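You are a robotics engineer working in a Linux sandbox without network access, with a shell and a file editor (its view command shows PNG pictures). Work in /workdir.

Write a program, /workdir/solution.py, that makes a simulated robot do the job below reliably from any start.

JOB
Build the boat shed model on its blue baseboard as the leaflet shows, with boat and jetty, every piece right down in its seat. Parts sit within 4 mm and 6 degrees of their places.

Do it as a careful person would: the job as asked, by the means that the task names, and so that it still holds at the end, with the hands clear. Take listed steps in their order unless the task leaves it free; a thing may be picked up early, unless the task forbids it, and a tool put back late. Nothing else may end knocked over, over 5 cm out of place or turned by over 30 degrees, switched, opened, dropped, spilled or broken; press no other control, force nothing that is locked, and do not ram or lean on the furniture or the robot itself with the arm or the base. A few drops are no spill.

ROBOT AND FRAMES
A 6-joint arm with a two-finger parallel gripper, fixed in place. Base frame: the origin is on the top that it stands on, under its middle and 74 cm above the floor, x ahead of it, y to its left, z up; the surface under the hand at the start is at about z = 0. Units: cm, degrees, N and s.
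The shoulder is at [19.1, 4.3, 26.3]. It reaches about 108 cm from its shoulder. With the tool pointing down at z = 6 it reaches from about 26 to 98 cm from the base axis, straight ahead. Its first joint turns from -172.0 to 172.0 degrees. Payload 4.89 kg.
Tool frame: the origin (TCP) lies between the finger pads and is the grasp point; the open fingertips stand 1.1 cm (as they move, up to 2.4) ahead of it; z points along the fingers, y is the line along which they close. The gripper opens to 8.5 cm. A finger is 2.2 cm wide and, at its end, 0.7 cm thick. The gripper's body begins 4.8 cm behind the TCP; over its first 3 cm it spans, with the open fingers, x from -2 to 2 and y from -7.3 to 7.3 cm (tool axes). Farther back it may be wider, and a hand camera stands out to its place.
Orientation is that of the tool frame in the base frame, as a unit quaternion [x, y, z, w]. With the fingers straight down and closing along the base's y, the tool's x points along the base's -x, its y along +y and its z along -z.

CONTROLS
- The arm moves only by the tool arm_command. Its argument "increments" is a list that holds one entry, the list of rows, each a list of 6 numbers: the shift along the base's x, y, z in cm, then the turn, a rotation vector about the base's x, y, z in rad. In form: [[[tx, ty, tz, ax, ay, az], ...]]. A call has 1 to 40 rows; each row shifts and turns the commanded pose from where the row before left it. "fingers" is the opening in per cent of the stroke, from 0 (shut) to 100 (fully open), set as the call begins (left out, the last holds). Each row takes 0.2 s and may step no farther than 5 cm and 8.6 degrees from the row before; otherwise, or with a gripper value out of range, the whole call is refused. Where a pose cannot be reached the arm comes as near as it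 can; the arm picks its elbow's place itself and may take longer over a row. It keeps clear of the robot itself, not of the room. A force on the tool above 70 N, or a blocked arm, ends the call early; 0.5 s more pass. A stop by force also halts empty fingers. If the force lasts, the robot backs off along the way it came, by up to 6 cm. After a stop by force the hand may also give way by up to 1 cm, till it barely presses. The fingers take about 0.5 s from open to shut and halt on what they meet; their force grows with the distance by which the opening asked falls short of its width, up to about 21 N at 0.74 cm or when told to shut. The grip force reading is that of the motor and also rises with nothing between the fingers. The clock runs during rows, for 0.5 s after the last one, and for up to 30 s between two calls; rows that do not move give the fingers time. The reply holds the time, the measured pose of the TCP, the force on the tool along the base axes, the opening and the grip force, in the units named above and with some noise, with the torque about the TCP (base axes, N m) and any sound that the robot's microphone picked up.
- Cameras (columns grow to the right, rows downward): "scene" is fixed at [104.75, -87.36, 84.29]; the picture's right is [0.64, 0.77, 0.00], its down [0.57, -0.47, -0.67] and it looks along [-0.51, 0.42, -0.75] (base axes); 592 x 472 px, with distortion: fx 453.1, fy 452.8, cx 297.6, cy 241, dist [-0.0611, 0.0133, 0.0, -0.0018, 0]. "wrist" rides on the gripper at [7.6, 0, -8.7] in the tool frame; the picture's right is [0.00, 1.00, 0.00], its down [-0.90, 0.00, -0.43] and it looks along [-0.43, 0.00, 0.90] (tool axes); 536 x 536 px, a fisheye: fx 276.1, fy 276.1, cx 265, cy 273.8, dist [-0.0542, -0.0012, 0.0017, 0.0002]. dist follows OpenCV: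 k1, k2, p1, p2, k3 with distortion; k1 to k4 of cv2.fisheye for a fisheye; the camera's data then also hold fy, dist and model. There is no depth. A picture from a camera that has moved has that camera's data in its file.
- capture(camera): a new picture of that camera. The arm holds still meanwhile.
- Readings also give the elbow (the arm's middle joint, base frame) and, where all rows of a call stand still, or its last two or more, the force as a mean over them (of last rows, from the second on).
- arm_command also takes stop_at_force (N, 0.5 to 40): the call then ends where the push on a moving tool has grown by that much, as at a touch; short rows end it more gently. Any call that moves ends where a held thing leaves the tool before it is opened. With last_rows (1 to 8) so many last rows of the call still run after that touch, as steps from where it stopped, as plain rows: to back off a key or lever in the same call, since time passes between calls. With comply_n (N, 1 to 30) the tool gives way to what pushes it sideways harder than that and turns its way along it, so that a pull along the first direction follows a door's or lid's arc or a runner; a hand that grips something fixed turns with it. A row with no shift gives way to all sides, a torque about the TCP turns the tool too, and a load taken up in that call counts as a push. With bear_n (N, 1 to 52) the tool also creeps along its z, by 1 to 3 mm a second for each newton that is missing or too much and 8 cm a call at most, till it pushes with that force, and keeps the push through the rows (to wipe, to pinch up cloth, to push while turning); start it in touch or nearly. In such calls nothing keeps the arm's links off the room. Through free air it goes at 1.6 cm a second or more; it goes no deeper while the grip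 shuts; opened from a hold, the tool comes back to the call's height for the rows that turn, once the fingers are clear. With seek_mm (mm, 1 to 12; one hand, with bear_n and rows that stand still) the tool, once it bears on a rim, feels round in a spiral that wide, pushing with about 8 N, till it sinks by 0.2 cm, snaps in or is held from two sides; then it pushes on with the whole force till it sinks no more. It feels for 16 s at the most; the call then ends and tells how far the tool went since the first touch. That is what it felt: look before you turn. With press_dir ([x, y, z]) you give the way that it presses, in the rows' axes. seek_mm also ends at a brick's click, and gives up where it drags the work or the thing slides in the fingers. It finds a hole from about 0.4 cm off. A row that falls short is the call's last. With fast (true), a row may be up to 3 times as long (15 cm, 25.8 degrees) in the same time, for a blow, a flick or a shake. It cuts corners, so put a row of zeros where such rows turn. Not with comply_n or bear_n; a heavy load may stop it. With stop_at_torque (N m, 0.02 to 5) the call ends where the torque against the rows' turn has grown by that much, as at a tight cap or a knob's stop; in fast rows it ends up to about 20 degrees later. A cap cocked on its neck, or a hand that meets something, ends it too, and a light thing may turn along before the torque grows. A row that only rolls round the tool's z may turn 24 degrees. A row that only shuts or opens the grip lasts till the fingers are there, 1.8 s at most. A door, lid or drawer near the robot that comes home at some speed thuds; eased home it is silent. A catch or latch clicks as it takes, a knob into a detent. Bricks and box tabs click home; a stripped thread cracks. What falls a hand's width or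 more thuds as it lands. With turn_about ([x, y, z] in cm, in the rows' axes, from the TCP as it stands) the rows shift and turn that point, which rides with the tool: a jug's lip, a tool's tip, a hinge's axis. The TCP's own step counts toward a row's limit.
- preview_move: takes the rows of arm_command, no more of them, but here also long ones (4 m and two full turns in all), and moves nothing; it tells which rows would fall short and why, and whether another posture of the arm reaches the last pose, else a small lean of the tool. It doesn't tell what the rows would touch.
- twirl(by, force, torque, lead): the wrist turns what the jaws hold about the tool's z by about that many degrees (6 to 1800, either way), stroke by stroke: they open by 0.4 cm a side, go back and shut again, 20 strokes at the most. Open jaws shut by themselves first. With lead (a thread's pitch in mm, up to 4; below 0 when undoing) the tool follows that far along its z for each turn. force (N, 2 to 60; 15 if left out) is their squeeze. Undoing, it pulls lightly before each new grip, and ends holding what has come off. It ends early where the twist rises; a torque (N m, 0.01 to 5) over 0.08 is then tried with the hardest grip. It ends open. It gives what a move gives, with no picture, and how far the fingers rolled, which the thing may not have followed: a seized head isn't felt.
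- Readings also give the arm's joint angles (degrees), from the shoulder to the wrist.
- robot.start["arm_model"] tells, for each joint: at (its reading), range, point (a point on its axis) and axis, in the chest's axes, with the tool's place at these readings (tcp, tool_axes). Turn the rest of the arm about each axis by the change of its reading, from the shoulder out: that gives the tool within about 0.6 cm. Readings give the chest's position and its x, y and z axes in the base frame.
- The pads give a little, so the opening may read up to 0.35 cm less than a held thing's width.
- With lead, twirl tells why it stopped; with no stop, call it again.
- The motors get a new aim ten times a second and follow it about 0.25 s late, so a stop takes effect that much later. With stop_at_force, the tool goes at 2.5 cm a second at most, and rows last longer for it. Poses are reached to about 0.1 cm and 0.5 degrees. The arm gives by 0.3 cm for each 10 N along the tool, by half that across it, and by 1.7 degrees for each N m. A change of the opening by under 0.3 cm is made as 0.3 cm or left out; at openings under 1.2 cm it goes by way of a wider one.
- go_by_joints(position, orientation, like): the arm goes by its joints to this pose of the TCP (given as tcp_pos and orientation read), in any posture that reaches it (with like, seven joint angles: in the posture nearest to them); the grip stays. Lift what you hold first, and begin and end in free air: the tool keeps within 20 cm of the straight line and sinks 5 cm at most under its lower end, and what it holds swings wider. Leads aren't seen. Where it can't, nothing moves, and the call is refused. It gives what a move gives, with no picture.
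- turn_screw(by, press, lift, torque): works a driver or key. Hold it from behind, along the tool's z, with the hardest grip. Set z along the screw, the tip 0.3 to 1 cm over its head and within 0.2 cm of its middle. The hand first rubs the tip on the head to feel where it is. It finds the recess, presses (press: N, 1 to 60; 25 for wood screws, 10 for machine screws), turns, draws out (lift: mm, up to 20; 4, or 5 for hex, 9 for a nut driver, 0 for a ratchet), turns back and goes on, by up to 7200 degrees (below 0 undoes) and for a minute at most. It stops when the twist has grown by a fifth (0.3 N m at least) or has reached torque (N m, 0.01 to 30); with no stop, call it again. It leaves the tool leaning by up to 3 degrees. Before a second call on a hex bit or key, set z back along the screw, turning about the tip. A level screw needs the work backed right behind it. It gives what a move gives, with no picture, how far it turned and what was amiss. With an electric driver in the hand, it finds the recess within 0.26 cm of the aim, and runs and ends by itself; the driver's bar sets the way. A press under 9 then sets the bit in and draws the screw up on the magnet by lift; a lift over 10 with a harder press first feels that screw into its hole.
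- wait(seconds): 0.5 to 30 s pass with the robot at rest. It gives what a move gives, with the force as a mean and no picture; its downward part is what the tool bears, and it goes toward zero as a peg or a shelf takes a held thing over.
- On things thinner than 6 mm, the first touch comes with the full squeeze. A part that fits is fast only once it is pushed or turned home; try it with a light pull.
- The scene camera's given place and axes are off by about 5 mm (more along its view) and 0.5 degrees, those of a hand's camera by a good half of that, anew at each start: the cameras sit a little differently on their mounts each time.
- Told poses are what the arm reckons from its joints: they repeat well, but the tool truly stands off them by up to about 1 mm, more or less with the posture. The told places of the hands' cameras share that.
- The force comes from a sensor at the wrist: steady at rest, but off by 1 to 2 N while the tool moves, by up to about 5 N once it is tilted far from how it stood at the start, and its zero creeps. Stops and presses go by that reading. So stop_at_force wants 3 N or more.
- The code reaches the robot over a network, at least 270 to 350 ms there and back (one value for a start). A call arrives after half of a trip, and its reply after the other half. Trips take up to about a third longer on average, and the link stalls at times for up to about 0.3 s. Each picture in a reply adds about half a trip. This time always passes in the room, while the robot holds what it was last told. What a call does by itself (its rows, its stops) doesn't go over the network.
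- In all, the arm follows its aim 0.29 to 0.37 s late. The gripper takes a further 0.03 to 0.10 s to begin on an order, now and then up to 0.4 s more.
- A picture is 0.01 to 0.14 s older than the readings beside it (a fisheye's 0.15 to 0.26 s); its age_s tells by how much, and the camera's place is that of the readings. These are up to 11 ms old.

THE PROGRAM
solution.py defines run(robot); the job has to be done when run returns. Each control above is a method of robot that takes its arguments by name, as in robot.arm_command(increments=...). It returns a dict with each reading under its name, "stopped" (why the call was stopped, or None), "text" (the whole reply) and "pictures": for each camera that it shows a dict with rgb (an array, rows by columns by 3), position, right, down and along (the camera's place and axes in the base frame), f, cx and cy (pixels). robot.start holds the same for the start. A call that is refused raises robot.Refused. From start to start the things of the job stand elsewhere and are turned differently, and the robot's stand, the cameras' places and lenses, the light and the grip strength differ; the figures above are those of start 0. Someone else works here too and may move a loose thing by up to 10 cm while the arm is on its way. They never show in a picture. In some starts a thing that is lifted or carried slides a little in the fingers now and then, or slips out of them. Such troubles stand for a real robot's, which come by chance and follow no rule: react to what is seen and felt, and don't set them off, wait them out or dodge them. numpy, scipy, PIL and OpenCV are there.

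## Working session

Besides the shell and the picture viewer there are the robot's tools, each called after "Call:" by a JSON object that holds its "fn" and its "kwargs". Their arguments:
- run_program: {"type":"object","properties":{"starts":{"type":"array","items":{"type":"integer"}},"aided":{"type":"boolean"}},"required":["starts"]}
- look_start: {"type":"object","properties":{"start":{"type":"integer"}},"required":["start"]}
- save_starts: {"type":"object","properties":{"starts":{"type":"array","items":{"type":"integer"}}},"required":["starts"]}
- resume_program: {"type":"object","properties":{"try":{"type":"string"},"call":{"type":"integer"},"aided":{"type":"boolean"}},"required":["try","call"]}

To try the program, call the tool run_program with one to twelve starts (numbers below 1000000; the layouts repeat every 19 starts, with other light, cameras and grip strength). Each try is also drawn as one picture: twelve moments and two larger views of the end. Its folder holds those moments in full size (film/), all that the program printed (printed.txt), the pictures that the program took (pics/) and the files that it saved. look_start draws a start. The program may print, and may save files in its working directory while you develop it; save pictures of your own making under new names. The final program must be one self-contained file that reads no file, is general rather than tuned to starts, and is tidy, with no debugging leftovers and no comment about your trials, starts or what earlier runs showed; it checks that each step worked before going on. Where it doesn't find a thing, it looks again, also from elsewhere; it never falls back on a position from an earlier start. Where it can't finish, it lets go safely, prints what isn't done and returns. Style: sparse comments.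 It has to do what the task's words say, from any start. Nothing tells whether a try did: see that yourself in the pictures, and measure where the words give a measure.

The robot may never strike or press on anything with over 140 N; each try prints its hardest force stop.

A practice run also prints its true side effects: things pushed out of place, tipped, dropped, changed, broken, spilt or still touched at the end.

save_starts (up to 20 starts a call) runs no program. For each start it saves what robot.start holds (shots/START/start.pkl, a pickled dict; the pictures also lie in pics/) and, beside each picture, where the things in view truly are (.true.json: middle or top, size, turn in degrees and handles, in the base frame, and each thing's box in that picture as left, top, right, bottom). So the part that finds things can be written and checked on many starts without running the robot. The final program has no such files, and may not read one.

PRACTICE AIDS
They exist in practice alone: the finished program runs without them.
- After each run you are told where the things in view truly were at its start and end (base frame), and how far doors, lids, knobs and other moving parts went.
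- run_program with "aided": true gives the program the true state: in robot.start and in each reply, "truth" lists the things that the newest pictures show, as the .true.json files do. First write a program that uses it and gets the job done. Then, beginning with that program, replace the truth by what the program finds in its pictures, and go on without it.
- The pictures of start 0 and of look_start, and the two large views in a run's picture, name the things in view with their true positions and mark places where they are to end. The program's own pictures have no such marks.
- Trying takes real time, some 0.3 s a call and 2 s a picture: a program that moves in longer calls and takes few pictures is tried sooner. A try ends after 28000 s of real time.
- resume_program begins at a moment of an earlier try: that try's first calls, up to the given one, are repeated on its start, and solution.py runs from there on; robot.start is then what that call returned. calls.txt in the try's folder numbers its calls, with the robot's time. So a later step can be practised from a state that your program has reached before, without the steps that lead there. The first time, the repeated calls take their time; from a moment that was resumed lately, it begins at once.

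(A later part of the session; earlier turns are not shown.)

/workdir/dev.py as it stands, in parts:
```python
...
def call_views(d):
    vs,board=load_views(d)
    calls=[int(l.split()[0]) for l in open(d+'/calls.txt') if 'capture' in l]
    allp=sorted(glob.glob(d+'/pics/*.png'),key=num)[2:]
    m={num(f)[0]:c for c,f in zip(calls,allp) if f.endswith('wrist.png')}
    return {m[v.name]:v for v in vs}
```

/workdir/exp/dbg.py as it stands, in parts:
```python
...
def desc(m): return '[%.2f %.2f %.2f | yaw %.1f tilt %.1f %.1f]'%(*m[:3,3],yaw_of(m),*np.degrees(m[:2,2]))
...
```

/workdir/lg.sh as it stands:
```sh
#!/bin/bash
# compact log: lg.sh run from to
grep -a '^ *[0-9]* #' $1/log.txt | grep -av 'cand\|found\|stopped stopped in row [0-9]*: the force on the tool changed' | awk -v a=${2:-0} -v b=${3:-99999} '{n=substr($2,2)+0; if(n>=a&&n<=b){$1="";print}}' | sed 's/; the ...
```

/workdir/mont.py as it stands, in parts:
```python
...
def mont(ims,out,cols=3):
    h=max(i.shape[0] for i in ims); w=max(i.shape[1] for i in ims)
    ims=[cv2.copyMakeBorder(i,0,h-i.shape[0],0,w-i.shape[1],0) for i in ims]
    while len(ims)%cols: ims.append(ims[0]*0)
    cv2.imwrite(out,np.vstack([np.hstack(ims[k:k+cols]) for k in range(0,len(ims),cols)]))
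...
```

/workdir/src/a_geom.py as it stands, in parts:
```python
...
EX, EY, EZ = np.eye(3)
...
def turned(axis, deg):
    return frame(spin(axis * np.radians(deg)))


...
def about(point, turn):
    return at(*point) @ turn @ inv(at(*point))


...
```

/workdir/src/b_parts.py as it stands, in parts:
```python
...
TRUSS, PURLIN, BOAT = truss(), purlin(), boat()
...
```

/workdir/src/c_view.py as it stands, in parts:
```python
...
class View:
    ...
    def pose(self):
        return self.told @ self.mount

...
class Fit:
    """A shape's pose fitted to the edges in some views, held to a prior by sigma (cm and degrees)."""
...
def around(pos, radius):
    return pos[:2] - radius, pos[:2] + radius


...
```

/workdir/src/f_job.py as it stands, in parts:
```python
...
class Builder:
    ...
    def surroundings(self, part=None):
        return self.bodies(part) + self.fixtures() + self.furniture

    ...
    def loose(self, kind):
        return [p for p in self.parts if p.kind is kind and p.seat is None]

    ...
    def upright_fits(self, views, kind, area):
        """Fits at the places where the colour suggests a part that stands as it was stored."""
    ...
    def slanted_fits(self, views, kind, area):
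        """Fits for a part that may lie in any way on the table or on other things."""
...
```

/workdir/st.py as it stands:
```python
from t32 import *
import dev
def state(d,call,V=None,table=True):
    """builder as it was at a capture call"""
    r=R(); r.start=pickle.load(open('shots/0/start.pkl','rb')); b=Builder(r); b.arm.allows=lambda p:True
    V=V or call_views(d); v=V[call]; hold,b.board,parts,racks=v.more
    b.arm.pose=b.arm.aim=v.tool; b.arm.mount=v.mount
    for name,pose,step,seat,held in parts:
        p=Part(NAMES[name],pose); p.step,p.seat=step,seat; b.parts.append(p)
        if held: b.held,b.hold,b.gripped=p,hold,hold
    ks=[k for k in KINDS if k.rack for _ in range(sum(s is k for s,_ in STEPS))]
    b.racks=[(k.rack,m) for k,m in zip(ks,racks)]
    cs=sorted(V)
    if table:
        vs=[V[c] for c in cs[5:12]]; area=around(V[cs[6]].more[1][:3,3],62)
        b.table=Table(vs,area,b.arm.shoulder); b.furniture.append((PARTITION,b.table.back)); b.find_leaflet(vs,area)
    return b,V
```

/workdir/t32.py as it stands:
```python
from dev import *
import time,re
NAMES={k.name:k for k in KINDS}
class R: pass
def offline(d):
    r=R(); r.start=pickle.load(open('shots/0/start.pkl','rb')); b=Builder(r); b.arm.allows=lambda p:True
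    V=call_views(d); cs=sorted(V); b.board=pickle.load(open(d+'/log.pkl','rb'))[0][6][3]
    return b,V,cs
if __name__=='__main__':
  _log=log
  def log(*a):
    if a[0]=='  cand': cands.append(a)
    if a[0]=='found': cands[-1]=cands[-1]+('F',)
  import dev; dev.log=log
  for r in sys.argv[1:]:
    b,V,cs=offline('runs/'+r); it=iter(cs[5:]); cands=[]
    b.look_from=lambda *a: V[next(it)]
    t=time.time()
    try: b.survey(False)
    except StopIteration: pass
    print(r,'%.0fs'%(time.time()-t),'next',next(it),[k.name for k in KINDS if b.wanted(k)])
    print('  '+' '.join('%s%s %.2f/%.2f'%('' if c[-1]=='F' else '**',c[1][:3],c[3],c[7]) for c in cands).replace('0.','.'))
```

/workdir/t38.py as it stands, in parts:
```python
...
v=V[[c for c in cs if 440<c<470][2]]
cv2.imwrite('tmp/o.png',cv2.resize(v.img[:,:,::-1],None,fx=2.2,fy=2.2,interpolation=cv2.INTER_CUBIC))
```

```bash
cd /workdir && ./lg.sh runs/024_start94 560 900 150 | grep -v ' board \|places' | cut -c1-150 | awk '!(/ left / && prev==$0){print} {prev=$0}' | head -230
```

```text
 #560 refit truss [-0.01 -0.00 0.02 | yaw -0.0 tilt -0.1 0.0] 0.97 226 [0.98 0.97 1. 0.97 1. 0.97]
 #563 gripped 1.39 [0.2 0.2 0.1] [-0.00 -0.02 0.02 | yaw 0.1 tilt -0.2 0.0]
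 #564 insert 13 0.00
 #567 truth-est [0.02 0.01 0.01] tilt 0 0.18
 #567 hold [-0.03 -0.05 -0.02 0.08 -0.1 -0.07] 1.00 140 [1. 1. 1.]
 #567 hold [-0.03 -0.05 -0.02 0.08 -0.1 -0.07] 1.00 140 [1. 1. 1.]
 #570 truth-est [ 0.04 -0.01 0.1 ] tilt 0 0.05
 #570 hold [-0.01 -0.01 -0.03 0.09 -0.17 -0.06] 0.98 140 [1. 1. 1.]
 #570 hold [-0.01 -0.01 -0.02 0.09 -0.18 -0.05] 0.98 140 [1. 1. 1.]
 #573 left [ 0.03 -0.03 1.19 0.05 -0.03 1.17] [-0.1 -0.2 -0.7]
 #574 left [-0.01 -0. 0.06 0.01 -0. 0.08] [ 0. -0.3 0.9]
 #575 truth-est [-0.01 -0. 0.11] tilt 0 0.13
 #575 hold [-0.02 -0.01 -0.02 0.03 -0.26 -0.04] 1.00 140 [1. 1. 1.]
 #575 hold [-0.02 -0.01 -0.02 0.03 -0.27 -0.05] 1.00 140 [1. 1. 1.]
 #575 left [-0.03 -0.02 0.08 -0.01 -0.02 0.06] [ 0. -0.3 0.9]
 #578 sits truss [-0.01 0.01 0.00 | yaw 0.0 tilt 0.0 -0.1] 0.97 226 0.02
 #579 plan truss ((0, 0, 3.4), 0, 0, 0.0, 0.0) 3.60 True
 #582 refit truss [0.00 0.00 -0.02 | yaw 0.1 tilt -0.0 -0.1] 0.98 225 [1. 0.98 1. 1. 1. 0.97]
 #585 refit truss [-0.00 -0.06 -0.02 | yaw -0.1 tilt 0.0 0.1] 0.95 226 [1. 0.95 1. 1. 1. 0.93]
 #588 gripped 1.39 [ 0. -0.3 0.6] [0.00 0.01 0.00 | yaw 0.1 tilt -0.1 0.0]
 #589 insert 14 0.00
 #592 truth-est [-0.06 0.02 0.04] tilt 0 0.04
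 #592 hold [-0.01 -0.02 -0.05 0.07 -0.04 0.02] 0.98 140 [0.99 0.96 1. ]
 #592 hold [-0.01 -0.02 -0.05 0.07 -0.04 0.02] 0.98 140 [0.99 0.96 1. ]
 #595 truth-est [ 0.03 -0.03 0.07] tilt 0 0.11
 #595 hold [-0.04 -0.03 -0.05 0.06 -0.03 0.06] 0.98 140 [1. 1. 1.]
 #595 hold [-0.04 -0.03 -0.05 0.06 -0.03 0.05] 0.98 140 [1. 1. 1.]
 #596 left [ 0.03 -0. 1.11 0.02 -0. 1.09] [-0.3 0. -0.2]
 #597 left [-0.01 -0.01 0.06 -0.01 -0.01 0.04] [-0.5 0.1 0.3]
 #598 truth-est [ 0.07 -0.01 0.12] tilt 0 0.10
 #598 hold [-0.04 -0.02 -0.03 0.02 0.03 0.02] 0.99 140 [1. 1. 1.]
 #598 hold [-0.04 -0.02 -0.03 0.02 0.03 0.02] 0.99 140 [1. 1. 1.]
 #598 left [-0.02 -0.02 0.03 -0.02 -0.02 0.03] [-0.5 0.1 0.3]
 #601 sits truss [0.02 -0.00 0.07 | yaw 0.0 tilt 0.1 -0.2] 0.97 227 0.08
 #602 plan truss ((0, 0, 4.2), 0, 0, 0.0, 0.0) 2.70 True
 #605 refit truss [0.03 -0.04 -0.01 | yaw 0.1 tilt -0.1 -0.1] 0.99 224 [0.96 1. 0.94 1. 0.98 1. ]
 #608 refit truss [-0.03 -0.03 -0.02 | yaw 0.0 tilt 0.0 -0.1] 0.98 226 [1. 0.98 1. 1. 1. 0.97]
 #611 gripped 1.39 [ 0. -0.4 0.1] [-0.05 0.01 0.03 | yaw 0.3 tilt -0.1 0.2]
 #612 insert 15 0.00
 #615 hold [-0.03 -0.03 -0.07 0.13 0.02 -0.11] 0.96 140 [0.94 0.99 1. ]
 #615 hold [-0.03 -0.03 -0.07 0.13 0.02 -0.1 ] 0.96 140 [0.94 0.99 1. ]
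 #618 hold [-0.05 -0.03 -0.05 0.13 0.1 -0.14] 0.98 140 [0.97 1. 1. ]
 #618 hold [-0.05 -0.03 -0.05 0.13 0.11 -0.14] 0.98 140 [0.97 1. 1. ]
 #623 left [ 0.01 0.01 1.13 -0.05 0.01 1.12] [-0.2 0.1 -0.9]
 #624 left [-0.03 0.03 0.06 -0.07 0.03 0.08] [-0.1 0. 0.4]
 #625 hold [-0.01 -0.04 -0.07 0.1 -0.02 -0.07] 0.96 144 [0.91 0.99 1. ]
 #625 hold [-0.01 -0.04 -0.07 0.1 -0.02 -0.08] 0.96 144 [0.91 0.99 1. ]
 #625 left [-0.02 0.03 0.1 -0.07 0.03 0.09] [-0.1 0. 0.4]
 #628 sits truss [-0.03 -0.02 0.07 | yaw -0.3 tilt 0.0 -0.3] 0.98 227 0.09
 #629 plan purlin ((-2.6, 0, 0.35), 180, 0, 0.0, 0.0) 2.50 True
 #632 refit purlin [-0.04 0.02 0.01 | yaw -0.0 tilt -0.0 0.0] 0.92 212 [1. 0.91 1. 0.93 1. 0.79]
 #635 refit purlin [-0.06 0.03 -0.01 | yaw 0.0 tilt -0.0 -0.0] 0.97 193 [1. 0.95 0.99 0.95 0.99 0.92]
 #638 gripped 1.19 [ 0.3 -0.1 1.3] [-0.02 -0.01 -0.02 | yaw 0.1 tilt 0.1 -0.1]
 #639 insert 16 0.00
 #642 hold [ 0.05 0.03 -0.1 0. 0.15 0.14] 0.96 117 [1. 0.99 1. ]
 #642 hold [0.04 0.03 0.02 0. 1.64 0.13] 0.96 122 [1. 0.99 1. ]
 #645 hold [ 0.05 -0.02 -0.21 -0. 0.08 0.19] 0.80 114 [1. 0.96 0.97]
 #645 hold [ 0.05 -0. 0.16 0. 3.59 0.03] 0.87 127 [1. 0.96 0.96]
 #645 notches [-0.04 -0.05 0.02] [-0.02 -0. 0.02]
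 #648 left [-0.03 -0.18 2.06 -0.03 -0.19 2.11] [-0.2 0. 0.4]
 #649 left [-0.06 -0.06 0.28 -0.06 -0.06 0.39] [-0.7 0.1 0.5]
 #650 left [-0.09 -0.09 0.32 -0.09 -0.05 0.4 ] [-0.8 0.1 0.8]
 #651 hold [0.04 0.05 0.28 0. 0.05 0.04] 0.75 117 [0.6 0.65 0.64]
 #651 hold [0.03 0.06 0.33 0. 0.89 0.02] 0.77 123 [0.6 0.65 0.64]
 #651 left [-0.09 -0.12 -0.18 -0.09 -0.11 -0.09] [-0.8 0.1 0.8]
 #651 left [-0.13 -0.06 0.1 -0.13 -0.06 0.21] [-0.8 0.1 0.8]
 #651 NOT IN
 #653 hold [ 0.07 0.01 -0.14 -0. 0.05 0.06] 0.80 116 [1. 0.95 0.97]
 #653 hold [ 0.06 0.01 -0.05 -0. 0.97 0.05] 0.81 118 [1. 0.96 0.97]
 #653 notches [-0.05 -0.07 0.02] [-0.02 -0.08 0.02]
 #654 left [-0.01 -0.22 2. -0.01 -0.2 2.06] [ 0. -0.1 0. ]
 #655 left [-0.07 -0.15 0.2 -0.07 -0.14 0.34] [-1.1 0.1 0.2]
 #656 left [-0.07 -0.16 0.24 -0.07 -0.11 0.32] [-0.8 0. 1.1]
 #657 hold [0.08 0.04 0.15 0. 0.1 0.02] 0.85 116 [1. 0.97 0.99]
 #657 hold [ 0.02 0.02 0.04 0. 2.36 -0.09] 0.79 123 [1. 0.94 0.94]
 #657 left [-0.03 -0.17 -0.06 -0.03 -0.13 0. ] [-0.8 0. 1.1]
 #657 left [-0.11 -0.13 0.07 -0.11 -0.1 0.17] [-0.8 0. 1.1]
 #657 NOT IN
 #659 hold [ 0.05 -0. -0.08 -0. 0.07 0.05] 0.83 115 [1. 0.97 0.98]
 #659 hold [ 0.05 0. 0.05 -0. 1.39 0.02] 0.82 120 [1. 0.96 0.98]
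 #659 notches [-0.04 -0.05 0.01] [-0.04 -0.07 0.02]
 #665 left [-0.04 -0.26 2.04 -0.04 -0.2 2.1 ] [-0.2 -0.1 -0.9]
 #666 left [-0.05 -0.26 0.19 -0.05 -0.2 0.28] [-0.4 -0.2 0.7]
 #667 left [-0.08 -0.24 0.19 -0.08 -0.18 0.28] [-0.4 0.2 0.7]
 #668 hold [0.08 0.03 0.11 0. 0.13 0.01] 0.85 119 [1. 0.96 0.97]
 #668 hold [ 0.03 0.02 0.12 0. 2.3 -0.07] 0.75 122 [0.8 0.8 0.81]
 #668 left [-0.04 -0.26 0.01 -0.04 -0.22 0.09] [-0.4 0.2 0.7]
 #668 left [-0.13 -0.23 0.1 -0.13 -0.19 0.23] [-0.4 0.2 0.7]
 #668 NOT IN
 #670 hold [ 0.04 -0. -0.08 -0. 0.03 0.01] 0.82 113 [1. 0.96 0.98]
 #670 hold [ 0.03 0. -0.02 -0. 0.64 -0.03] 0.84 116 [1. 0.96 0.98]
 #670 notches [-0.06 -0.06 0.02] [-0.04 -0.05 0.02]
 #671 left [-0.09 -0.08 1.96 -0.09 -0.07 2.05] [-0.2 0.3 -0.4]
 #672 left [-0.11 -0.07 0.15 -0.11 -0.06 0.28] [-0.1 0.4 0.1]
 #673 left [-0.1 -0.05 0.16 -0.1 -0.08 0.26] [-0.1 0.1 0.2]
 #674 hold [ 0.07 0.04 -0.01 0. 0.12 0. ] 0.78 120 [1. 0.94 0.95]
 #674 hold [ 0.03 0.04 0.03 0. 1.69 -0.05] 0.76 124 [1. 0.93 0.94]
 #674 left [-0.06 -0.09 0.1 -0.06 -0.1 0.17] [-0.1 0.1 0.2]
 #674 left [-0.13 -0.04 0.08 -0.13 -0.06 0.18] [-0.1 0.1 0.2]
 #674 NOT IN
 #676 hold [ 0.06 0.02 -0.13 -0. 0.05 0.07] 0.85 116 [1. 0.98 0.98]
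 #676 hold [ 0.06 0.02 -0.01 -0. 1.23 0.03] 0.86 118 [1. 0.97 0.97]
 #676 notches [-0.03 -0.03 0.01] [-0.03 -0.05 0.02]
 #681 left [-0.13 -0.22 1.96 -0.13 -0.16 2. ] [ 0. -0.1 -0.6]
 #682 left [-0.15 -0.16 1.63 -0.15 -0.07 1.73] [-0.8 0. 0.5]
 #683 hold [ 0.07 -0.01 -0.12 -0. 0.08 0.04] 0.77 115 [1. 0.95 0.97]
 #683 hold [ 0. 0. 0.14 -0. 1.71 -0.07] 0.78 123 [0.6 0.67 0.66]
 #683 left [-0.16 -0.16 1.62 -0.16 -0.15 1.72] [-0.8 0. 0.5]
 #683 left [-0.23 -0.17 1.49 -0.23 -0.18 1.62] [-0.8 0. 0.5]
 #683 NOT IN
 #685 hold [ 0.05 0.02 -0.07 -0. 0.06 -0.01] 0.84 117 [1. 0.96 0.97]
 #685 hold [ 0.04 0.03 0.04 -0. 1.16 -0.05] 0.83 121 [1. 0.95 0.96]
 #685 notches [-0.03 -0.01 0.01] [-0.03 -0.03 0.01]
 #691 left [ 0.16 -0.11 2.11 0.16 -0.15 2.07] [-0.5 0.1 -0.8]
 #692 left [ 0.01 -0.06 0.14 0.02 -0.11 0.2 ] [-0.6 -0.4 1. ]
 #693 left [ 0.04 -0.07 0.13 0.04 -0.11 0.19] [-0.4 -0.3 1. ]
 #694 hold [ 0.06 0.03 -0.12 0. 0.13 0.04] 0.79 117 [1. 0.95 0.97]
 #694 hold [ 0.02 0.02 -0.05 -0. 2.48 -0.02] 0.78 121 [1. 0.92 0.92]
 #694 left [ 0.04 -0.08 0.17 0.04 -0.19 0.22] [-0.4 -0.3 1. ]
 #697 sits purlin [-0.00 0.10 -0.17 | yaw 0.0 tilt -0.0 0.1] 0.88 176 0.20
 #709 sits purlin [-0.04 0.05 0.05 | yaw 0.0 tilt 0.0 0.7] 0.78 1073 0.08
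 #709 sits truss [0.02 -0.01 0.06 | yaw -0.3 tilt 0.1 -0.2] 0.81 1225 0.08
 #709 sits truss [0.02 -0.01 0.03 | yaw -0.1 tilt 0.1 -0.1] 0.79 1597 0.05
 #709 sits truss [0.03 -0.02 0.01 | yaw -0.3 tilt 0.0 -0.1] 0.82 1475 0.06
 #709 sits jetty [-0.05 -0.03 0.01 | yaw -0.0 tilt -0.0 0.1] 0.90 613 0.06
 #710 preview would fall short: row 3, 4 (row 3: the arm would meet the robot's body; short by 0.8 cm and 0.0 degrees; no clear posture reaches the la
 #711 preview would fall short: row 5, 6 (row 5: the arm would meet the robot's body; short by 0.6 cm and 0.0 degrees; no clear posture reaches the la
 #712 preview would fall short: row 4 (row 4: the arm would meet the robot's body; short by 1.3 cm and 0.0 degrees; no clear posture reaches the last 
 #713 plan purlin ((-4, 0, 0.35), 0, 0, 0.0, 0.0) 3.40 True
 #716 refit purlin [-0.08 0.01 -0.00 | yaw -0.1 tilt 0.0 -0.0] 0.91 180 [1. 0.91 1. 0.92 1. 0.82]
 #719 refit purlin [-0.71 -0.77 -0.02 | yaw 0.1 tilt -0.0 0.0] 0.64 325 [0.29 0.63 0.32 0.66 0.29 0.49]
 #719 TROUBLE the purlin is not where it was
 #724 preview would fall short: row 15, 16 (row 15: the arm would meet the robot's body; short by 0.3 cm and 3.0 degrees; no clear posture reaches the
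 #725 preview would fall short: row 19 (row 19: the arm would meet the robot's body; short by 0.9 cm and 6.0 degrees; no clear posture reaches the las
 #726 preview would fall short: row 20 (row 20: the arm would meet the robot's body; short by 0.9 cm and 0.0 degrees; no clear posture reaches the las
 #727 preview would fall short: row 23 (row 23: the arm would meet the robot's body; short by 0.9 cm and 0.0 degrees; no clear posture reaches the las
 #728 preview would fall short: row 19 (row 19: the arm would meet the robot's body; short by 0.9 cm and 6.0 degrees; no clear posture reaches the las
 #738 plan purlin (array([0., 1., 0.]), array([-2.5 , 0. , 0.95]), 45, 180, 0.65, np.float64(2.53), 1) 3.40 False
 #741 refit purlin [-0.06 0.02 -0.03 | yaw -0.1 tilt 0.4 0.1] 0.83 362 [0.52 0.94 0.61 0.94 0.74 0.92]
 #744 refit purlin [-0.13 0.00 0.00 | yaw 0.0 tilt -0.1 0.0] 0.81 227 [0.38 0.98 0.48 0.97 0.58 0.99]
 #747 gripped 1.19 [-0.2 -0.3 -4.3] [0.00 -0.02 0.01 | yaw -0.1 tilt 0.1 0.1]
 #749 measured [ 0.13 0.03 -0.1 -0.62 -0.56 0.36] 0.84 151
 #749 measured [-0.01 0.03 -0.04 -0.89 0.04 0.35] 0.84 147
 #752 measured [ 0.21 -0.03 -0.1 0.31 -0.37 0.07] 0.86 148
 #754 staged [-0.22 -0.02 -0.00 | yaw -0.2 tilt -0.3 -0.1] [22.04 -62.39 12.50 | yaw 29.9 tilt 28.6 -49.6] stopped in row 15: the force on the tool ch
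 #757 plan purlin (array([0., 1., 0.]), array([-2.5 , 0. , 0.95]), 45, 180, 0.9, np.float64(2.53), 0) 3.40 False
 #760 refit purlin [0.01 -0.08 0.21 | yaw -0.2 tilt 0.0 -0.8] 0.83 155 [0.67 0.88 0.78 0.9 0.65 0.84]
 #763 gripped 1.19 [ 0.7 -0.5 -4.3] [0.02 0.03 0.01 | yaw 0.2 tilt 0.2 -0.1]
 #765 measured [-0.02 0.04 -0.64 -0.19 -1.03 1.14] 0.34 95
 #765 measured [ 0.13 0.07 0.01 0.4 -1.45 -0.23] 0.37 93
 #768 measured [-0.48 -0.03 0.24 -0.72 1.23 0.79] 0.38 79
 #770 staged [-0.02 -0.04 -0.10 | yaw -0.2 tilt 0.2 -0.0] [24.52 -70.72 0.00 | yaw -60.0 tilt 0.0 0.0] stopped in row 19: the force on the tool change
 #773 plan purlin ((-2.6, 0, 0.35), 180, 0, 0.0, 0.0) 3.40 True
 #776 refit purlin [1.15 0.03 -0.01 | yaw -0.1 tilt 0.0 0.0] 0.93 211 [1. 0.89 1. 0.89 1. 0.93]
 #779 refit purlin [0.14 -0.05 -0.01 | yaw -0.0 tilt -0.0 0.0] 0.74 195 [1. 0.63 0.94 0.62 0.92 0.65]
 #782 gripped 1.19 [-0.5 0.3 0.4] [-0.03 -0.01 -0.03 | yaw -0.3 tilt -0.4 0.1]
 #783 insert 17 0.00
 #786 hold [-0.03 -0.01 -0.04 0. -0.07 0.12] 0.93 115 [1. 0.98 1. ]
 #786 hold [-0.02 -0.01 -0.09 0. -0.81 0.12] 0.92 113 [1. 0.98 1. ]
 #789 hold [ 0.01 -0.02 -0.06 -0. -0.01 0.09] 0.81 117 [1. 0.96 0.98]
 #789 hold [ 0. -0.01 0.02 -0. 0.58 0.04] 0.76 131 [1. 0.95 0.96]
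 #789 notches [-0.06 -0.05 0.01] [-0.05 -0.04 0.01]
 #791 left [-0.04 0.05 2.02 -0.04 0.12 2.09] [ 0.1 0.1 -0.7]
 #792 left [-0.03 0.01 0.47 -0.03 0.08 0.45] [0.2 0.3 0.7]
 #793 left [-0.05 0.02 0.46 -0.05 0.09 0.44] [0.2 0.3 1.1]
 #794 hold [-0.03 0. -0.04 0. -0.06 0.07] 0.87 116 [1. 0.98 0.99]
 #794 hold [-0. 0.04 0.42 0. 3.05 -0.19] 0.84 130 [1. 0.96 0.98]
 #794 left [-0.06 0.02 0.43 -0.06 0.08 0.44] [0.2 0.3 1.1]
 #794 left [-0.03 0.03 0.4 -0.03 0.07 0.39] [0.2 0.3 1.1]
 #794 NOT IN
 #796 hold [-0.03 0.04 -0.04 0. -0.06 0.03] 0.79 118 [1. 0.96 0.98]
 #796 hold [-0. 0.08 0.39 0. 2.49 -0.17] 0.80 131 [1. 0.95 0.98]
 #796 notches [-0.06 0.02 0.01] [-0.04 -0.01 0.01]
 #797 left [-0.06 0.17 2.03 -0.06 0.11 2.12] [ 0. 0.3 -0.7]
 #798 left [-0.1 0.11 0.37 -0.1 0.04 0.49] [-0.4 0.6 0.4]
 #799 left [-0.1 0.11 0.36 -0.1 0.05 0.48] [0. 0.7 0.8]
 #800 hold [-0.03 -0. -0.11 -0. -0.03 0.09] 0.82 115 [1. 0.97 0.99]
 #800 hold [-0. 0.04 0.39 0. 3.48 -0.17] 0.79 135 [1. 0.93 0.95]
 #800 left [-0.08 0.11 0.43 -0.08 0.06 0.54] [0. 0.7 0.8]
 #800 left [-0.06 0.12 0.33 -0.05 0.03 0.43] [0. 0.7 0.8]
 #800 NOT IN
 #802 hold [ 0. -0.01 -0.12 0. -0.03 0.08] 0.82 115 [1. 0.97 0.98]
 #802 hold [ 0.02 0.02 0.2 0. 2.27 -0.11] 0.77 129 [1. 0.95 0.97]
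 #802 notches [-0.06 0.05 0.02] [-0.04 0.06 0.02]
 #809 left [-0.02 0.06 2.12 -0.02 0.14 2.08] [ 0.1 0.1 -0.7]
 #810 left [-0.09 0.08 0.49 -0.09 0.15 0.59] [-0.1 0.2 0.3]
 #811 left [-0.11 0.08 0.48 -0.11 0.15 0.58] [-0.4 0.3 0.2]
 #812 hold [-0.01 -0. -0.08 -0. -0.04 0.05] 0.82 116 [1. 0.97 0.98]
 #812 hold [-0.02 0. -0.1 -0. -0.43 0.01] 0.72 134 [1. 0.95 0.96]
 #812 left [-0.11 0.08 0.44 -0.11 0.14 0.54] [-0.4 0.3 0.2]
 #812 left [-0.1 0.09 0.36 -0.1 0.13 0.46] [-0.4 0.3 0.2]
 #812 NOT IN
 #814 hold [-0.03 -0. -0.08 -0. -0.05 0.03] 0.84 116 [1. 0.97 0.98]
 #814 hold [-0.02 -0.01 -0.17 -0. -0.94 0.05] 0.83 127 [1. 0.97 0.98]
 #814 notches [-0.06 0.07 0.01] [-0.03 0.06 0.01]
 #819 left [-0.07 0.21 2.03 -0.07 0.27 2.03] [-0.2 -0.2 -0.2]
 #820 left [-0.07 0.24 1.83 -0.07 0.26 1.97] [0.2 0.4 0.1]
 #821 hold [-0.05 0.03 -0.07 0. -0.04 0.04] 0.82 116 [1. 0.97 0.98]
 #821 hold [-0.04 0.03 -0.12 0. -0.68 0.05] 0.82 116 [1. 0.97 0.99]
 #821 left [-0.06 0.21 1.84 -0.06 0.22 1.98] [0.2 0.4 0.1]
 #821 left [-0.01 0.25 1.78 -0.01 0.25 1.9 ] [0.2 0.4 0.1]
 #821 NOT IN
 #823 hold [-0.03 0.03 -0.11 0. -0.04 0.03] 0.82 118 [1. 0.96 0.97]
 #823 hold [-0.02 0.03 -0.15 0. -0.62 0.04] 0.82 124 [1. 0.96 0.97]
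 #823 notches [-0.06 0.07 0.01] [-0.04 0.05 0.02]
 #824 left [-0.18 0.17 2.03 -0.18 0.2 2.12] [ 0. 0.2 -0.6]
 #825 left [-0.23 0.15 0.48 -0.23 0.18 0.61] [0.3 0.8 0.5]
 #826 left [-0.23 0.13 0.48 -0.23 0.15 0.61] [0.1 0.5 0.4]
 #827 hold [-0.03 0.01 -0.09 -0. -0.04 0.08] 0.82 116 [1. 0.97 0.98]
 #827 hold [-0.03 0.01 -0.14 0. -0.65 0.06] 0.78 132 [1. 0.96 0.97]
 #827 left [-0.23 0.13 0.45 -0.22 0.15 0.59] [0.1 0.5 0.4]
 #827 left [-0.2 0.14 0.37 -0.19 0.14 0.49] [0.1 0.5 0.4]
 #827 NOT IN
 #829 hold [-0.02 0.02 -0.06 0. -0.04 0.05] 0.80 117 [1. 0.96 0.98]
 #829 hold [-0.01 0.02 -0.13 0. -0.81 0.07] 0.80 124 [1. 0.97 0.98]
 #829 notches [-0.04 0.04 0. ] [-0.05 0.03 0.01]
 #830 left [0.1 0.15 2.04 0.1 0.18 2.12] [ 0. -0.1 -0.6]
 #831 left [0.07 0.15 0.41 0.07 0.18 0.52] [0.1 0.5 0.3]
 #832 left [0.05 0.12 0.41 0.05 0.15 0.52] [0.2 0.4 0.5]
 #833 hold [-0.02 0.01 -0.1 -0. -0.04 0.05] 0.82 116 [1. 0.97 0.99]
 #833 hold [-0. 0.04 0.33 0. 2.93 -0.2 ] 0.78 130 [1. 0.94 0.96]
 #833 left [0.08 0.1 0.45 0.08 0.13 0.6 ] [0.2 0.4 0.5]
 #833 left [0.1 0.12 0.36 0.1 0.13 0.49] [0.2 0.4 0.5]
 #833 NOT IN
 #835 hold [-0.03 0.02 -0.07 0. -0.03 0.06] 0.86 117 [1. 0.98 0.99]
 #835 hold [-0.03 0.02 -0.12 0. -0.51 0.08] 0.83 129 [1. 0.97 0.98]
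 #835 notches [-0.06 0.08 0.01] [-0.04 0.05 0.02]
 #836 left [-0.08 0.01 1.97 -0.08 0.06 2.07] [ 0.1 0.2 -0.3]
 #837 left [-0.09 0. 0.44 -0.09 0.05 0.58] [-0.1 0.6 0.6]
 #838 left [-0.08 0.01 0.43 -0.08 0.06 0.57] [0.1 0.3 0.9]
```

```bash
cd /workdir && grep -a 'cand\|found\|forgot' runs/024_start94/log.txt | grep -a purlin | cut -c1-170 | head -40; cat > t60.py <<'E'
from st import *
d='runs/'+sys.argv[1]
V=call_views(d)
ims=[]
for c in map(int,sys.argv[2:]):
    v=V[c]
    im=v.img[:440,:,::-1]; im=(255*(im/255)**.75).astype(np.uint8); im=cv2.resize(im,None,fx=1.15,fy=1.15,interpolation=cv2.INTER_CUBIC)
    cv2.putText(im,str(c),(3,20),0,.7,(0,255,255),2); ims.append(im)
mont(ims,'tmp/o.png',3)
E
grep capture runs/024_start94/calls.txt | awk '$1>710 && $1<790{printf "%s ",$1}'; OMP_NUM_THREADS=1 python3 t60.py 024_start94 716 719 741 744 776 779
```

```text
  92 #38   cand purlin [21.31 -19.00 0.04 | yaw 137.1 tilt -0.1 0.0] 0.81 880 [0.94 0.79] 1.00 1.35
  92 #38 found purlin [21.31 -19.00 0.04 | yaw 137.1 tilt -0.1 0.0] 0.81
  93 #38   cand purlin [30.17 -14.46 0.16 | yaw 134.9 tilt -0.0 0.1] 0.67 1071 [0.77 0.62] 0.96 1.12
  93 #38 found purlin [30.17 -14.46 0.16 | yaw 134.9 tilt -0.0 0.1] 0.67
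  93 #38   cand purlin [25.77 -17.78 0.17 | yaw 134.7 tilt 0.1 -0.0] 0.60 1019 [0.71 0.56] 0.97 0.99
  94 #38   cand purlin [25.77 -17.78 0.17 | yaw 134.7 tilt 0.1 -0.0] 0.60 1019 [0.71 0.56] 0.97 0.99
 165 #60   cand purlin [25.77 -17.72 0.13 | yaw 134.5 tilt 0.0 0.0] 0.78 838 [0.74 0.79] 1.00 1.29
 165 #60 found purlin [25.77 -17.72 0.13 | yaw 134.5 tilt 0.0 0.0] 0.78
1432 #632   cand purlin [25.79 -17.76 0.14 | yaw 134.5 tilt 0.0 0.0] 0.92 212 [1.   0.91] 1.00 1.53
1435 #635   cand purlin [25.80 -17.83 0.13 | yaw 134.5 tilt 0.0 0.0] 0.97 193 [1.   0.95] 1.00 1.62
1740 #716   cand purlin [21.36 -19.06 0.04 | yaw 137.0 tilt -0.1 0.0] 0.91 180 [1.   0.91] 1.00 1.52
1763 #737   cand purlin [30.19 -14.44 0.16 | yaw 134.8 tilt 0.1 0.1] 0.81 1207 [0.76 0.85] 0.95 1.35
1770 #737   cand purlin [26.07 -22.43 2.04 | yaw 137.1 tilt -1.4 -1.4] 0.65 1491 [0.43 0.79] 0.99 1.02
1770 #737 found purlin [26.07 -22.43 2.04 | yaw 137.1 tilt -1.4 -1.4] 0.65
1783 #741   cand purlin [26.12 -22.46 2.07 | yaw 137.2 tilt -1.6 -1.0] 0.83 362 [0.52 0.94] 1.00 1.23
1787 #744   cand purlin [26.22 -22.55 2.06 | yaw 137.2 tilt -1.5 -1.0] 0.81 227 [0.38 0.98] 0.94 0.90
1902 #760   cand purlin [22.08 -62.62 12.49 | yaw -154.0 tilt 28.0 -50.0] 0.83 155 [0.67 0.88] 1.00 1.39
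1972 #776   cand purlin [25.12 -71.69 -0.01 | yaw -60.1 tilt 0.0 -0.0] 0.93 211 [1.   0.89] 1.00 1.54
1977 #779   cand purlin [25.15 -71.84 -0.02 | yaw -60.2 tilt 0.0 -0.0] 0.74 195 [1.   0.63] 0.94 1.23
2831 #895   cand purlin [24.48 -70.58 0.00 | yaw -59.8 tilt -0.0 0.0] 0.95 212 [1.   0.93] 1.00 1.59
2837 #898   cand purlin [24.51 -70.69 -0.01 | yaw -59.8 tilt -0.0 0.0] 0.68 193 [1.  0.6] 0.93 1.14
3622 #1052   cand purlin [28.60 -75.17 0.01 | yaw -29.3 tilt 0.0 -0.0] 0.88 212 [1.   0.85] 1.00 1.47
3626 #1055   cand purlin [28.53 -75.23 0.00 | yaw -29.5 tilt 0.0 -0.0] 0.73 193 [1.   0.63] 0.95 1.22
4186 #1190   cand purlin [34.58 -77.07 0.00 | yaw 150.6 tilt 0.0 -0.0] 0.69 214 [1.   0.57] 1.00 1.16
4190 #1193   cand purlin [34.46 -77.20 0.04 | yaw 150.8 tilt 0.0 -0.0] 0.78 212 [1.   0.67] 0.94 1.30
4701 #1342   cand purlin [22.46 -63.05 0.00 | yaw -58.7 tilt 0.0 -0.0] 0.83 214 [1.   0.78] 1.00 1.38
4704 #1345   cand purlin [22.43 -63.09 -0.00 | yaw -58.9 tilt 0.0 -0.0] 0.81 212 [1.   0.76] 0.99 1.35
5195 #1493   cand purlin [28.30 -75.08 -0.00 | yaw 121.6 tilt -0.0 0.0] 0.70 211 [0.7  0.64] 1.00 1.17
5199 #1496   cand purlin [28.26 -75.17 -0.00 | yaw 121.8 tilt -0.0 0.0] 0.67 195 [1.   0.57] 0.96 1.12
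716 719 723 731 734 737 741 744 749 752 760 765 768 776 779 786 789 
```

View /workdir/tmp/o.png

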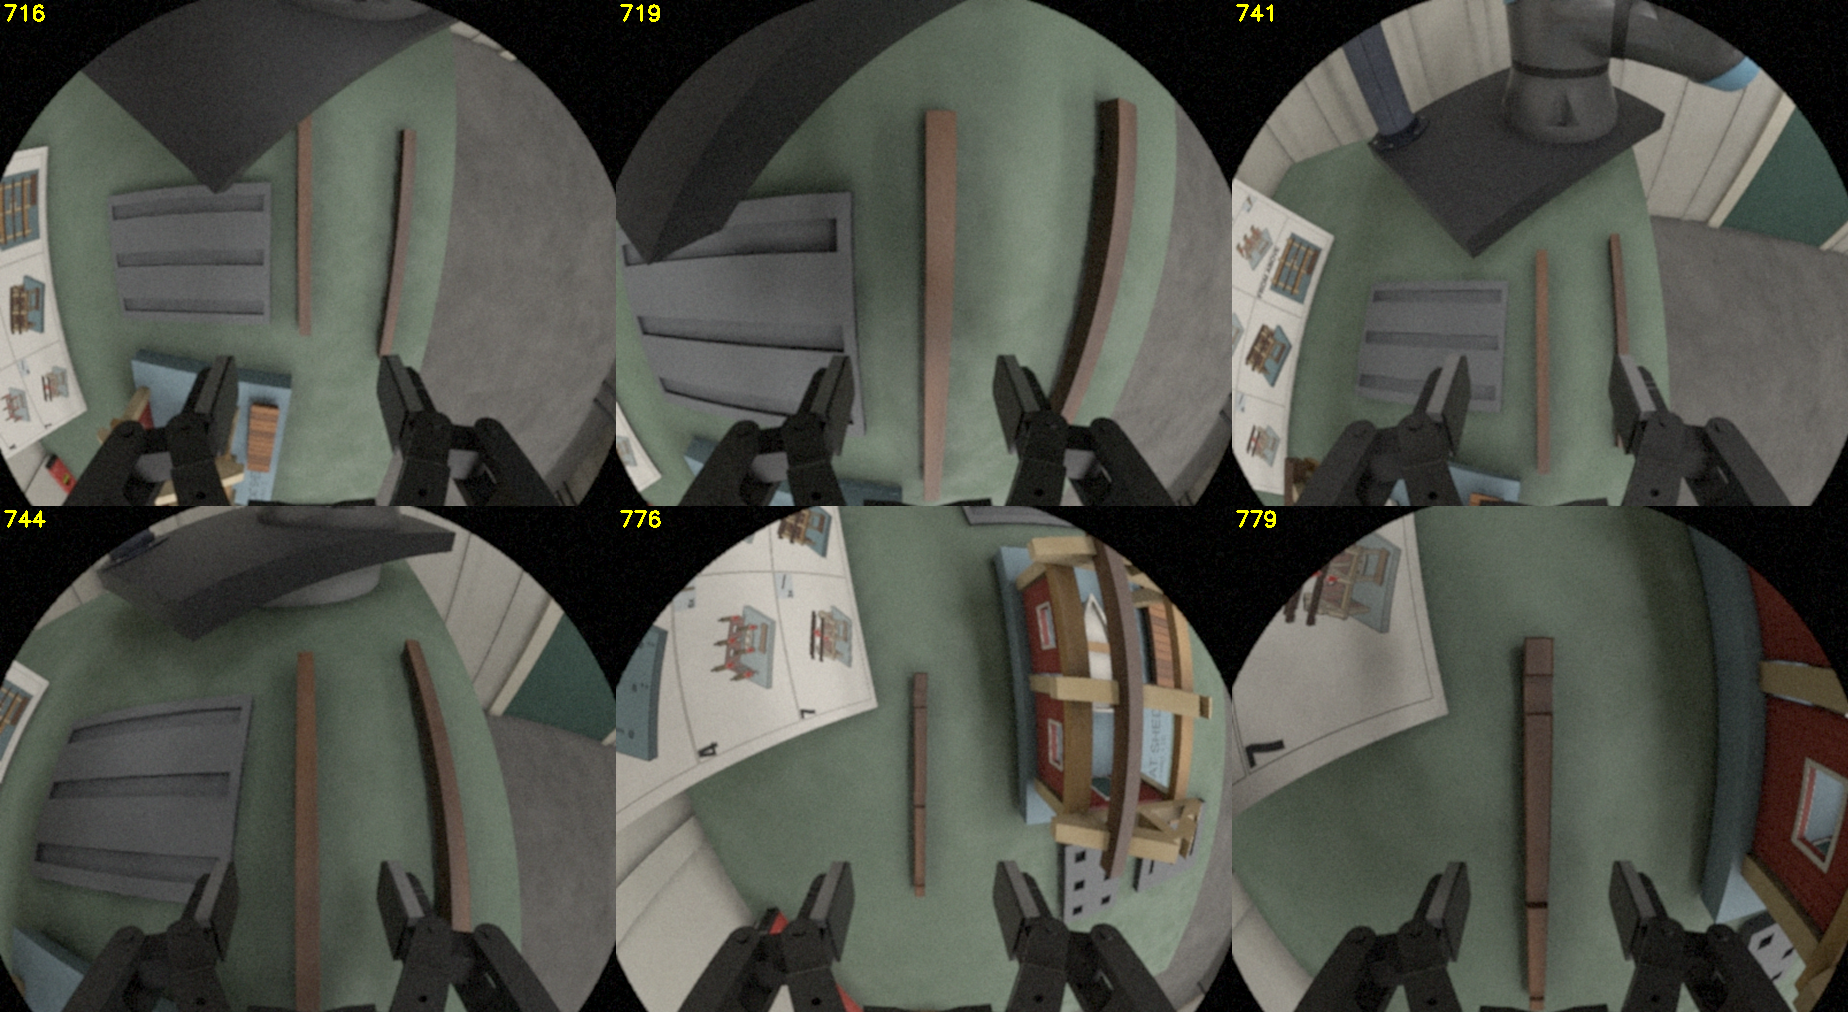

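```bash
cd /workdir && cat > t62.py <<'E'
from st import *
d='runs/024_start94'
V=call_views(d)
flip=about(PURLIN.middle,turned(EX,180))
for c,n in ((632,635),(635,635),(716,716),(741,744),(744,744),(776,779),(779,779),(895,898),(898,898),(1052,1055),(1055,1055),(1190,1193),(1193,1193),(1342,1345),(1345,1345)):
    b,_=state(d,n,V,False); v=V[c]
    part=min(b.loose(roof_purlin),key=lambda p:np.linalg.norm((p.middle-V[n].tool[:3,3])[:2]))
    p0=part.pose if part.pose[2,2]>0 else part.pose@flip
    out=[]
    for p in p0,p0@flip:
        f=Fit([v],PURLIN,p,(1,1,.05,.5,.5,6),b.surroundings(part),(1,1,0,0,0,5),part.footing)
        out.append('n %d sc %.2f ev %.1f sup %.2f %.2f'%(f.count,f.score,f.evidence,*f.support[:2]))
    print(c,' | '.join(out),flush=True)
b,_=state(d,737,V,False)
views=[V[c] for c in (723,731,734,737)]
area=around(np.array([21.3,-19,0]),22)
for name,fits in (('up',b.upright_fits(views,roof_purlin,area)),('sl',b.slanted_fits(views,roof_purlin,area))):
    for f in fits: print(name,desc(f.pose),'%.2f'%f.pose[2,2],'n %d sc %.2f ev %.1f sup %.2f %.2f'%(f.count,f.score,f.evidence,*f.support[:2]))
E
OMP_NUM_THREADS=1 python3 t62.py
```

```text
632 n 212 sc 0.91 ev 4.7 sup 1.00 0.91 | n 252 sc 0.76 ev 11.7 sup 0.42 0.92
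635 n 193 sc 0.98 ev 5.1 sup 1.00 0.96 | n 225 sc 0.80 ev 13.6 sup 0.41 0.95
716 n 180 sc 0.91 ev 3.9 sup 1.00 0.91 | n 207 sc 0.78 ev 9.8 sup 0.32 0.94
741 n 330 sc 0.94 ev 8.3 sup 1.00 0.92 | n 365 sc 0.83 ev 15.8 sup 0.52 0.94
744 n 193 sc 0.97 ev 4.9 sup 1.00 0.95 | n 227 sc 0.81 ev 14.8 sup 0.38 0.98
776 n 211 sc 0.93 ev 4.7 sup 1.00 0.90 | n 252 sc 0.84 ev 15.6 sup 0.67 0.93
779 n 195 sc 0.74 ev 2.3 sup 1.00 0.63 | n 223 sc 0.71 ev 8.9 sup 0.78 0.63
895 n 211 sc 0.91 ev 4.4 sup 1.00 0.88 | n 250 sc 0.76 ev 11.2 sup 0.44 0.89
898 n 193 sc 0.68 ev 1.6 sup 1.00 0.60 | n 216 sc 0.61 ev 3.3 sup 0.56 0.63
1052 n 212 sc 0.88 ev 4.3 sup 1.00 0.84 | n 252 sc 0.81 ev 14.5 sup 0.69 0.86
1055 n 193 sc 0.73 ev 2.1 sup 1.00 0.61 | n 220 sc 0.73 ev 9.9 sup 0.75 0.67
1190 n 214 sc 0.70 ev 2.2 sup 1.00 0.58 | n 256 sc 0.62 ev 3.9 sup 0.64 0.62
1193 n 212 sc 0.77 ev 3.5 sup 1.00 0.64 | n 251 sc 0.71 ev 11.2 sup 0.59 0.71
1342 n 214 sc 0.83 ev 4.2 sup 1.00 0.79 | n 254 sc 0.76 ev 12.4 sup 0.51 0.87
1345 n 212 sc 0.81 ev 4.1 sup 1.00 0.76 | n 252 sc 0.72 ev 11.6 sup 0.72 0.74
up pos [ 26.071 -22.429   0.1  ] yaw 137.07 tilt [ 0.05 -0.02] 1.00 n 1358 sc 0.83 ev 20.5 sup 0.73 0.86
up pos [ 16.284 -13.33    0.09 ] yaw 137.14 tilt [-0.02  0.03] 1.00 n 840 sc 0.57 ev 1.3 sup 0.41 0.66
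up pos [ 35.467 -31.159   0.064] yaw 137.16 tilt [ 0.03 -0.01] 1.00 n 1329 sc 0.40 ev -9.2 sup 0.37 0.46
up pos [ 27.636 -23.882   0.086] yaw 137.08 tilt [ 0.03 -0.02] 1.00 n 1382 sc 0.52 ev -1.9 sup 0.28 0.70
up pos [ 24.842 -21.284   0.087] yaw 137.06 tilt [0.01 0.  ] 1.00 n 1328 sc 0.52 ev -2.3 sup 0.14 0.73
sl pos [ 26.072 -22.433   2.037] yaw 137.09 tilt [-1.31 -1.3 ] -1.00 n 1491 sc 0.64 ev 21.1 sup 0.43 0.79
sl pos [ 26.071 -22.433   2.037] yaw 137.10 tilt [-1.36 -1.35] -1.00 n 1491 sc 0.65 ev 21.5 sup 0.43 0.79
sl pos [ 26.071 -22.434   2.038] yaw 137.10 tilt [-1.36 -1.35] -1.00 n 1491 sc 0.64 ev 20.7 sup 0.43 0.79
sl pos [ 26.072 -22.434   2.037] yaw 137.09 tilt [-1.33 -1.31] -1.00 n 1491 sc 0.65 ev 21.7 sup 0.43 0.79
sl pos [ 26.072 -22.434   2.037] yaw 137.10 tilt [-1.33 -1.32] -1.00 n 1491 sc 0.64 ev 21.3 sup 0.43 0.79
sl pos [ 26.071 -22.434   2.038] yaw 137.10 tilt [-1.34 -1.33] -1.00 n 1491 sc 0.64 ev 21.1 sup 0.43 0.79
sl pos [ 26.066 -22.434   0.109] yaw -42.93 tilt [0.27 0.15] 1.00 n 1358 sc 0.83 ev 21.2 sup 0.73 0.86
sl pos [ 26.066 -22.434   0.108] yaw -42.93 tilt [0.27 0.14] 1.00 n 1358 sc 0.82 ev 20.9 sup 0.73 0.86
sl pos [ 26.066 -22.434   0.108] yaw -42.93 tilt [0.28 0.15] 1.00 n 1358 sc 0.83 ev 21.2 sup 0.73 0.86
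sl pos [ 26.066 -22.434   0.108] yaw -42.93 tilt [0.27 0.14] 1.00 n 1358 sc 0.82 ev 20.8 sup 0.73 0.86
sl pos [ 26.071 -22.433   2.038] yaw 137.10 tilt [-1.33 -1.33] -1.00 n 1491 sc 0.64 ev 21.2 sup 0.43 0.79
sl pos [ 26.072 -22.434   2.038] yaw 137.10 tilt [-1.32 -1.31] -1.00 n 1491 sc 0.64 ev 21.3 sup 0.43 0.79
```

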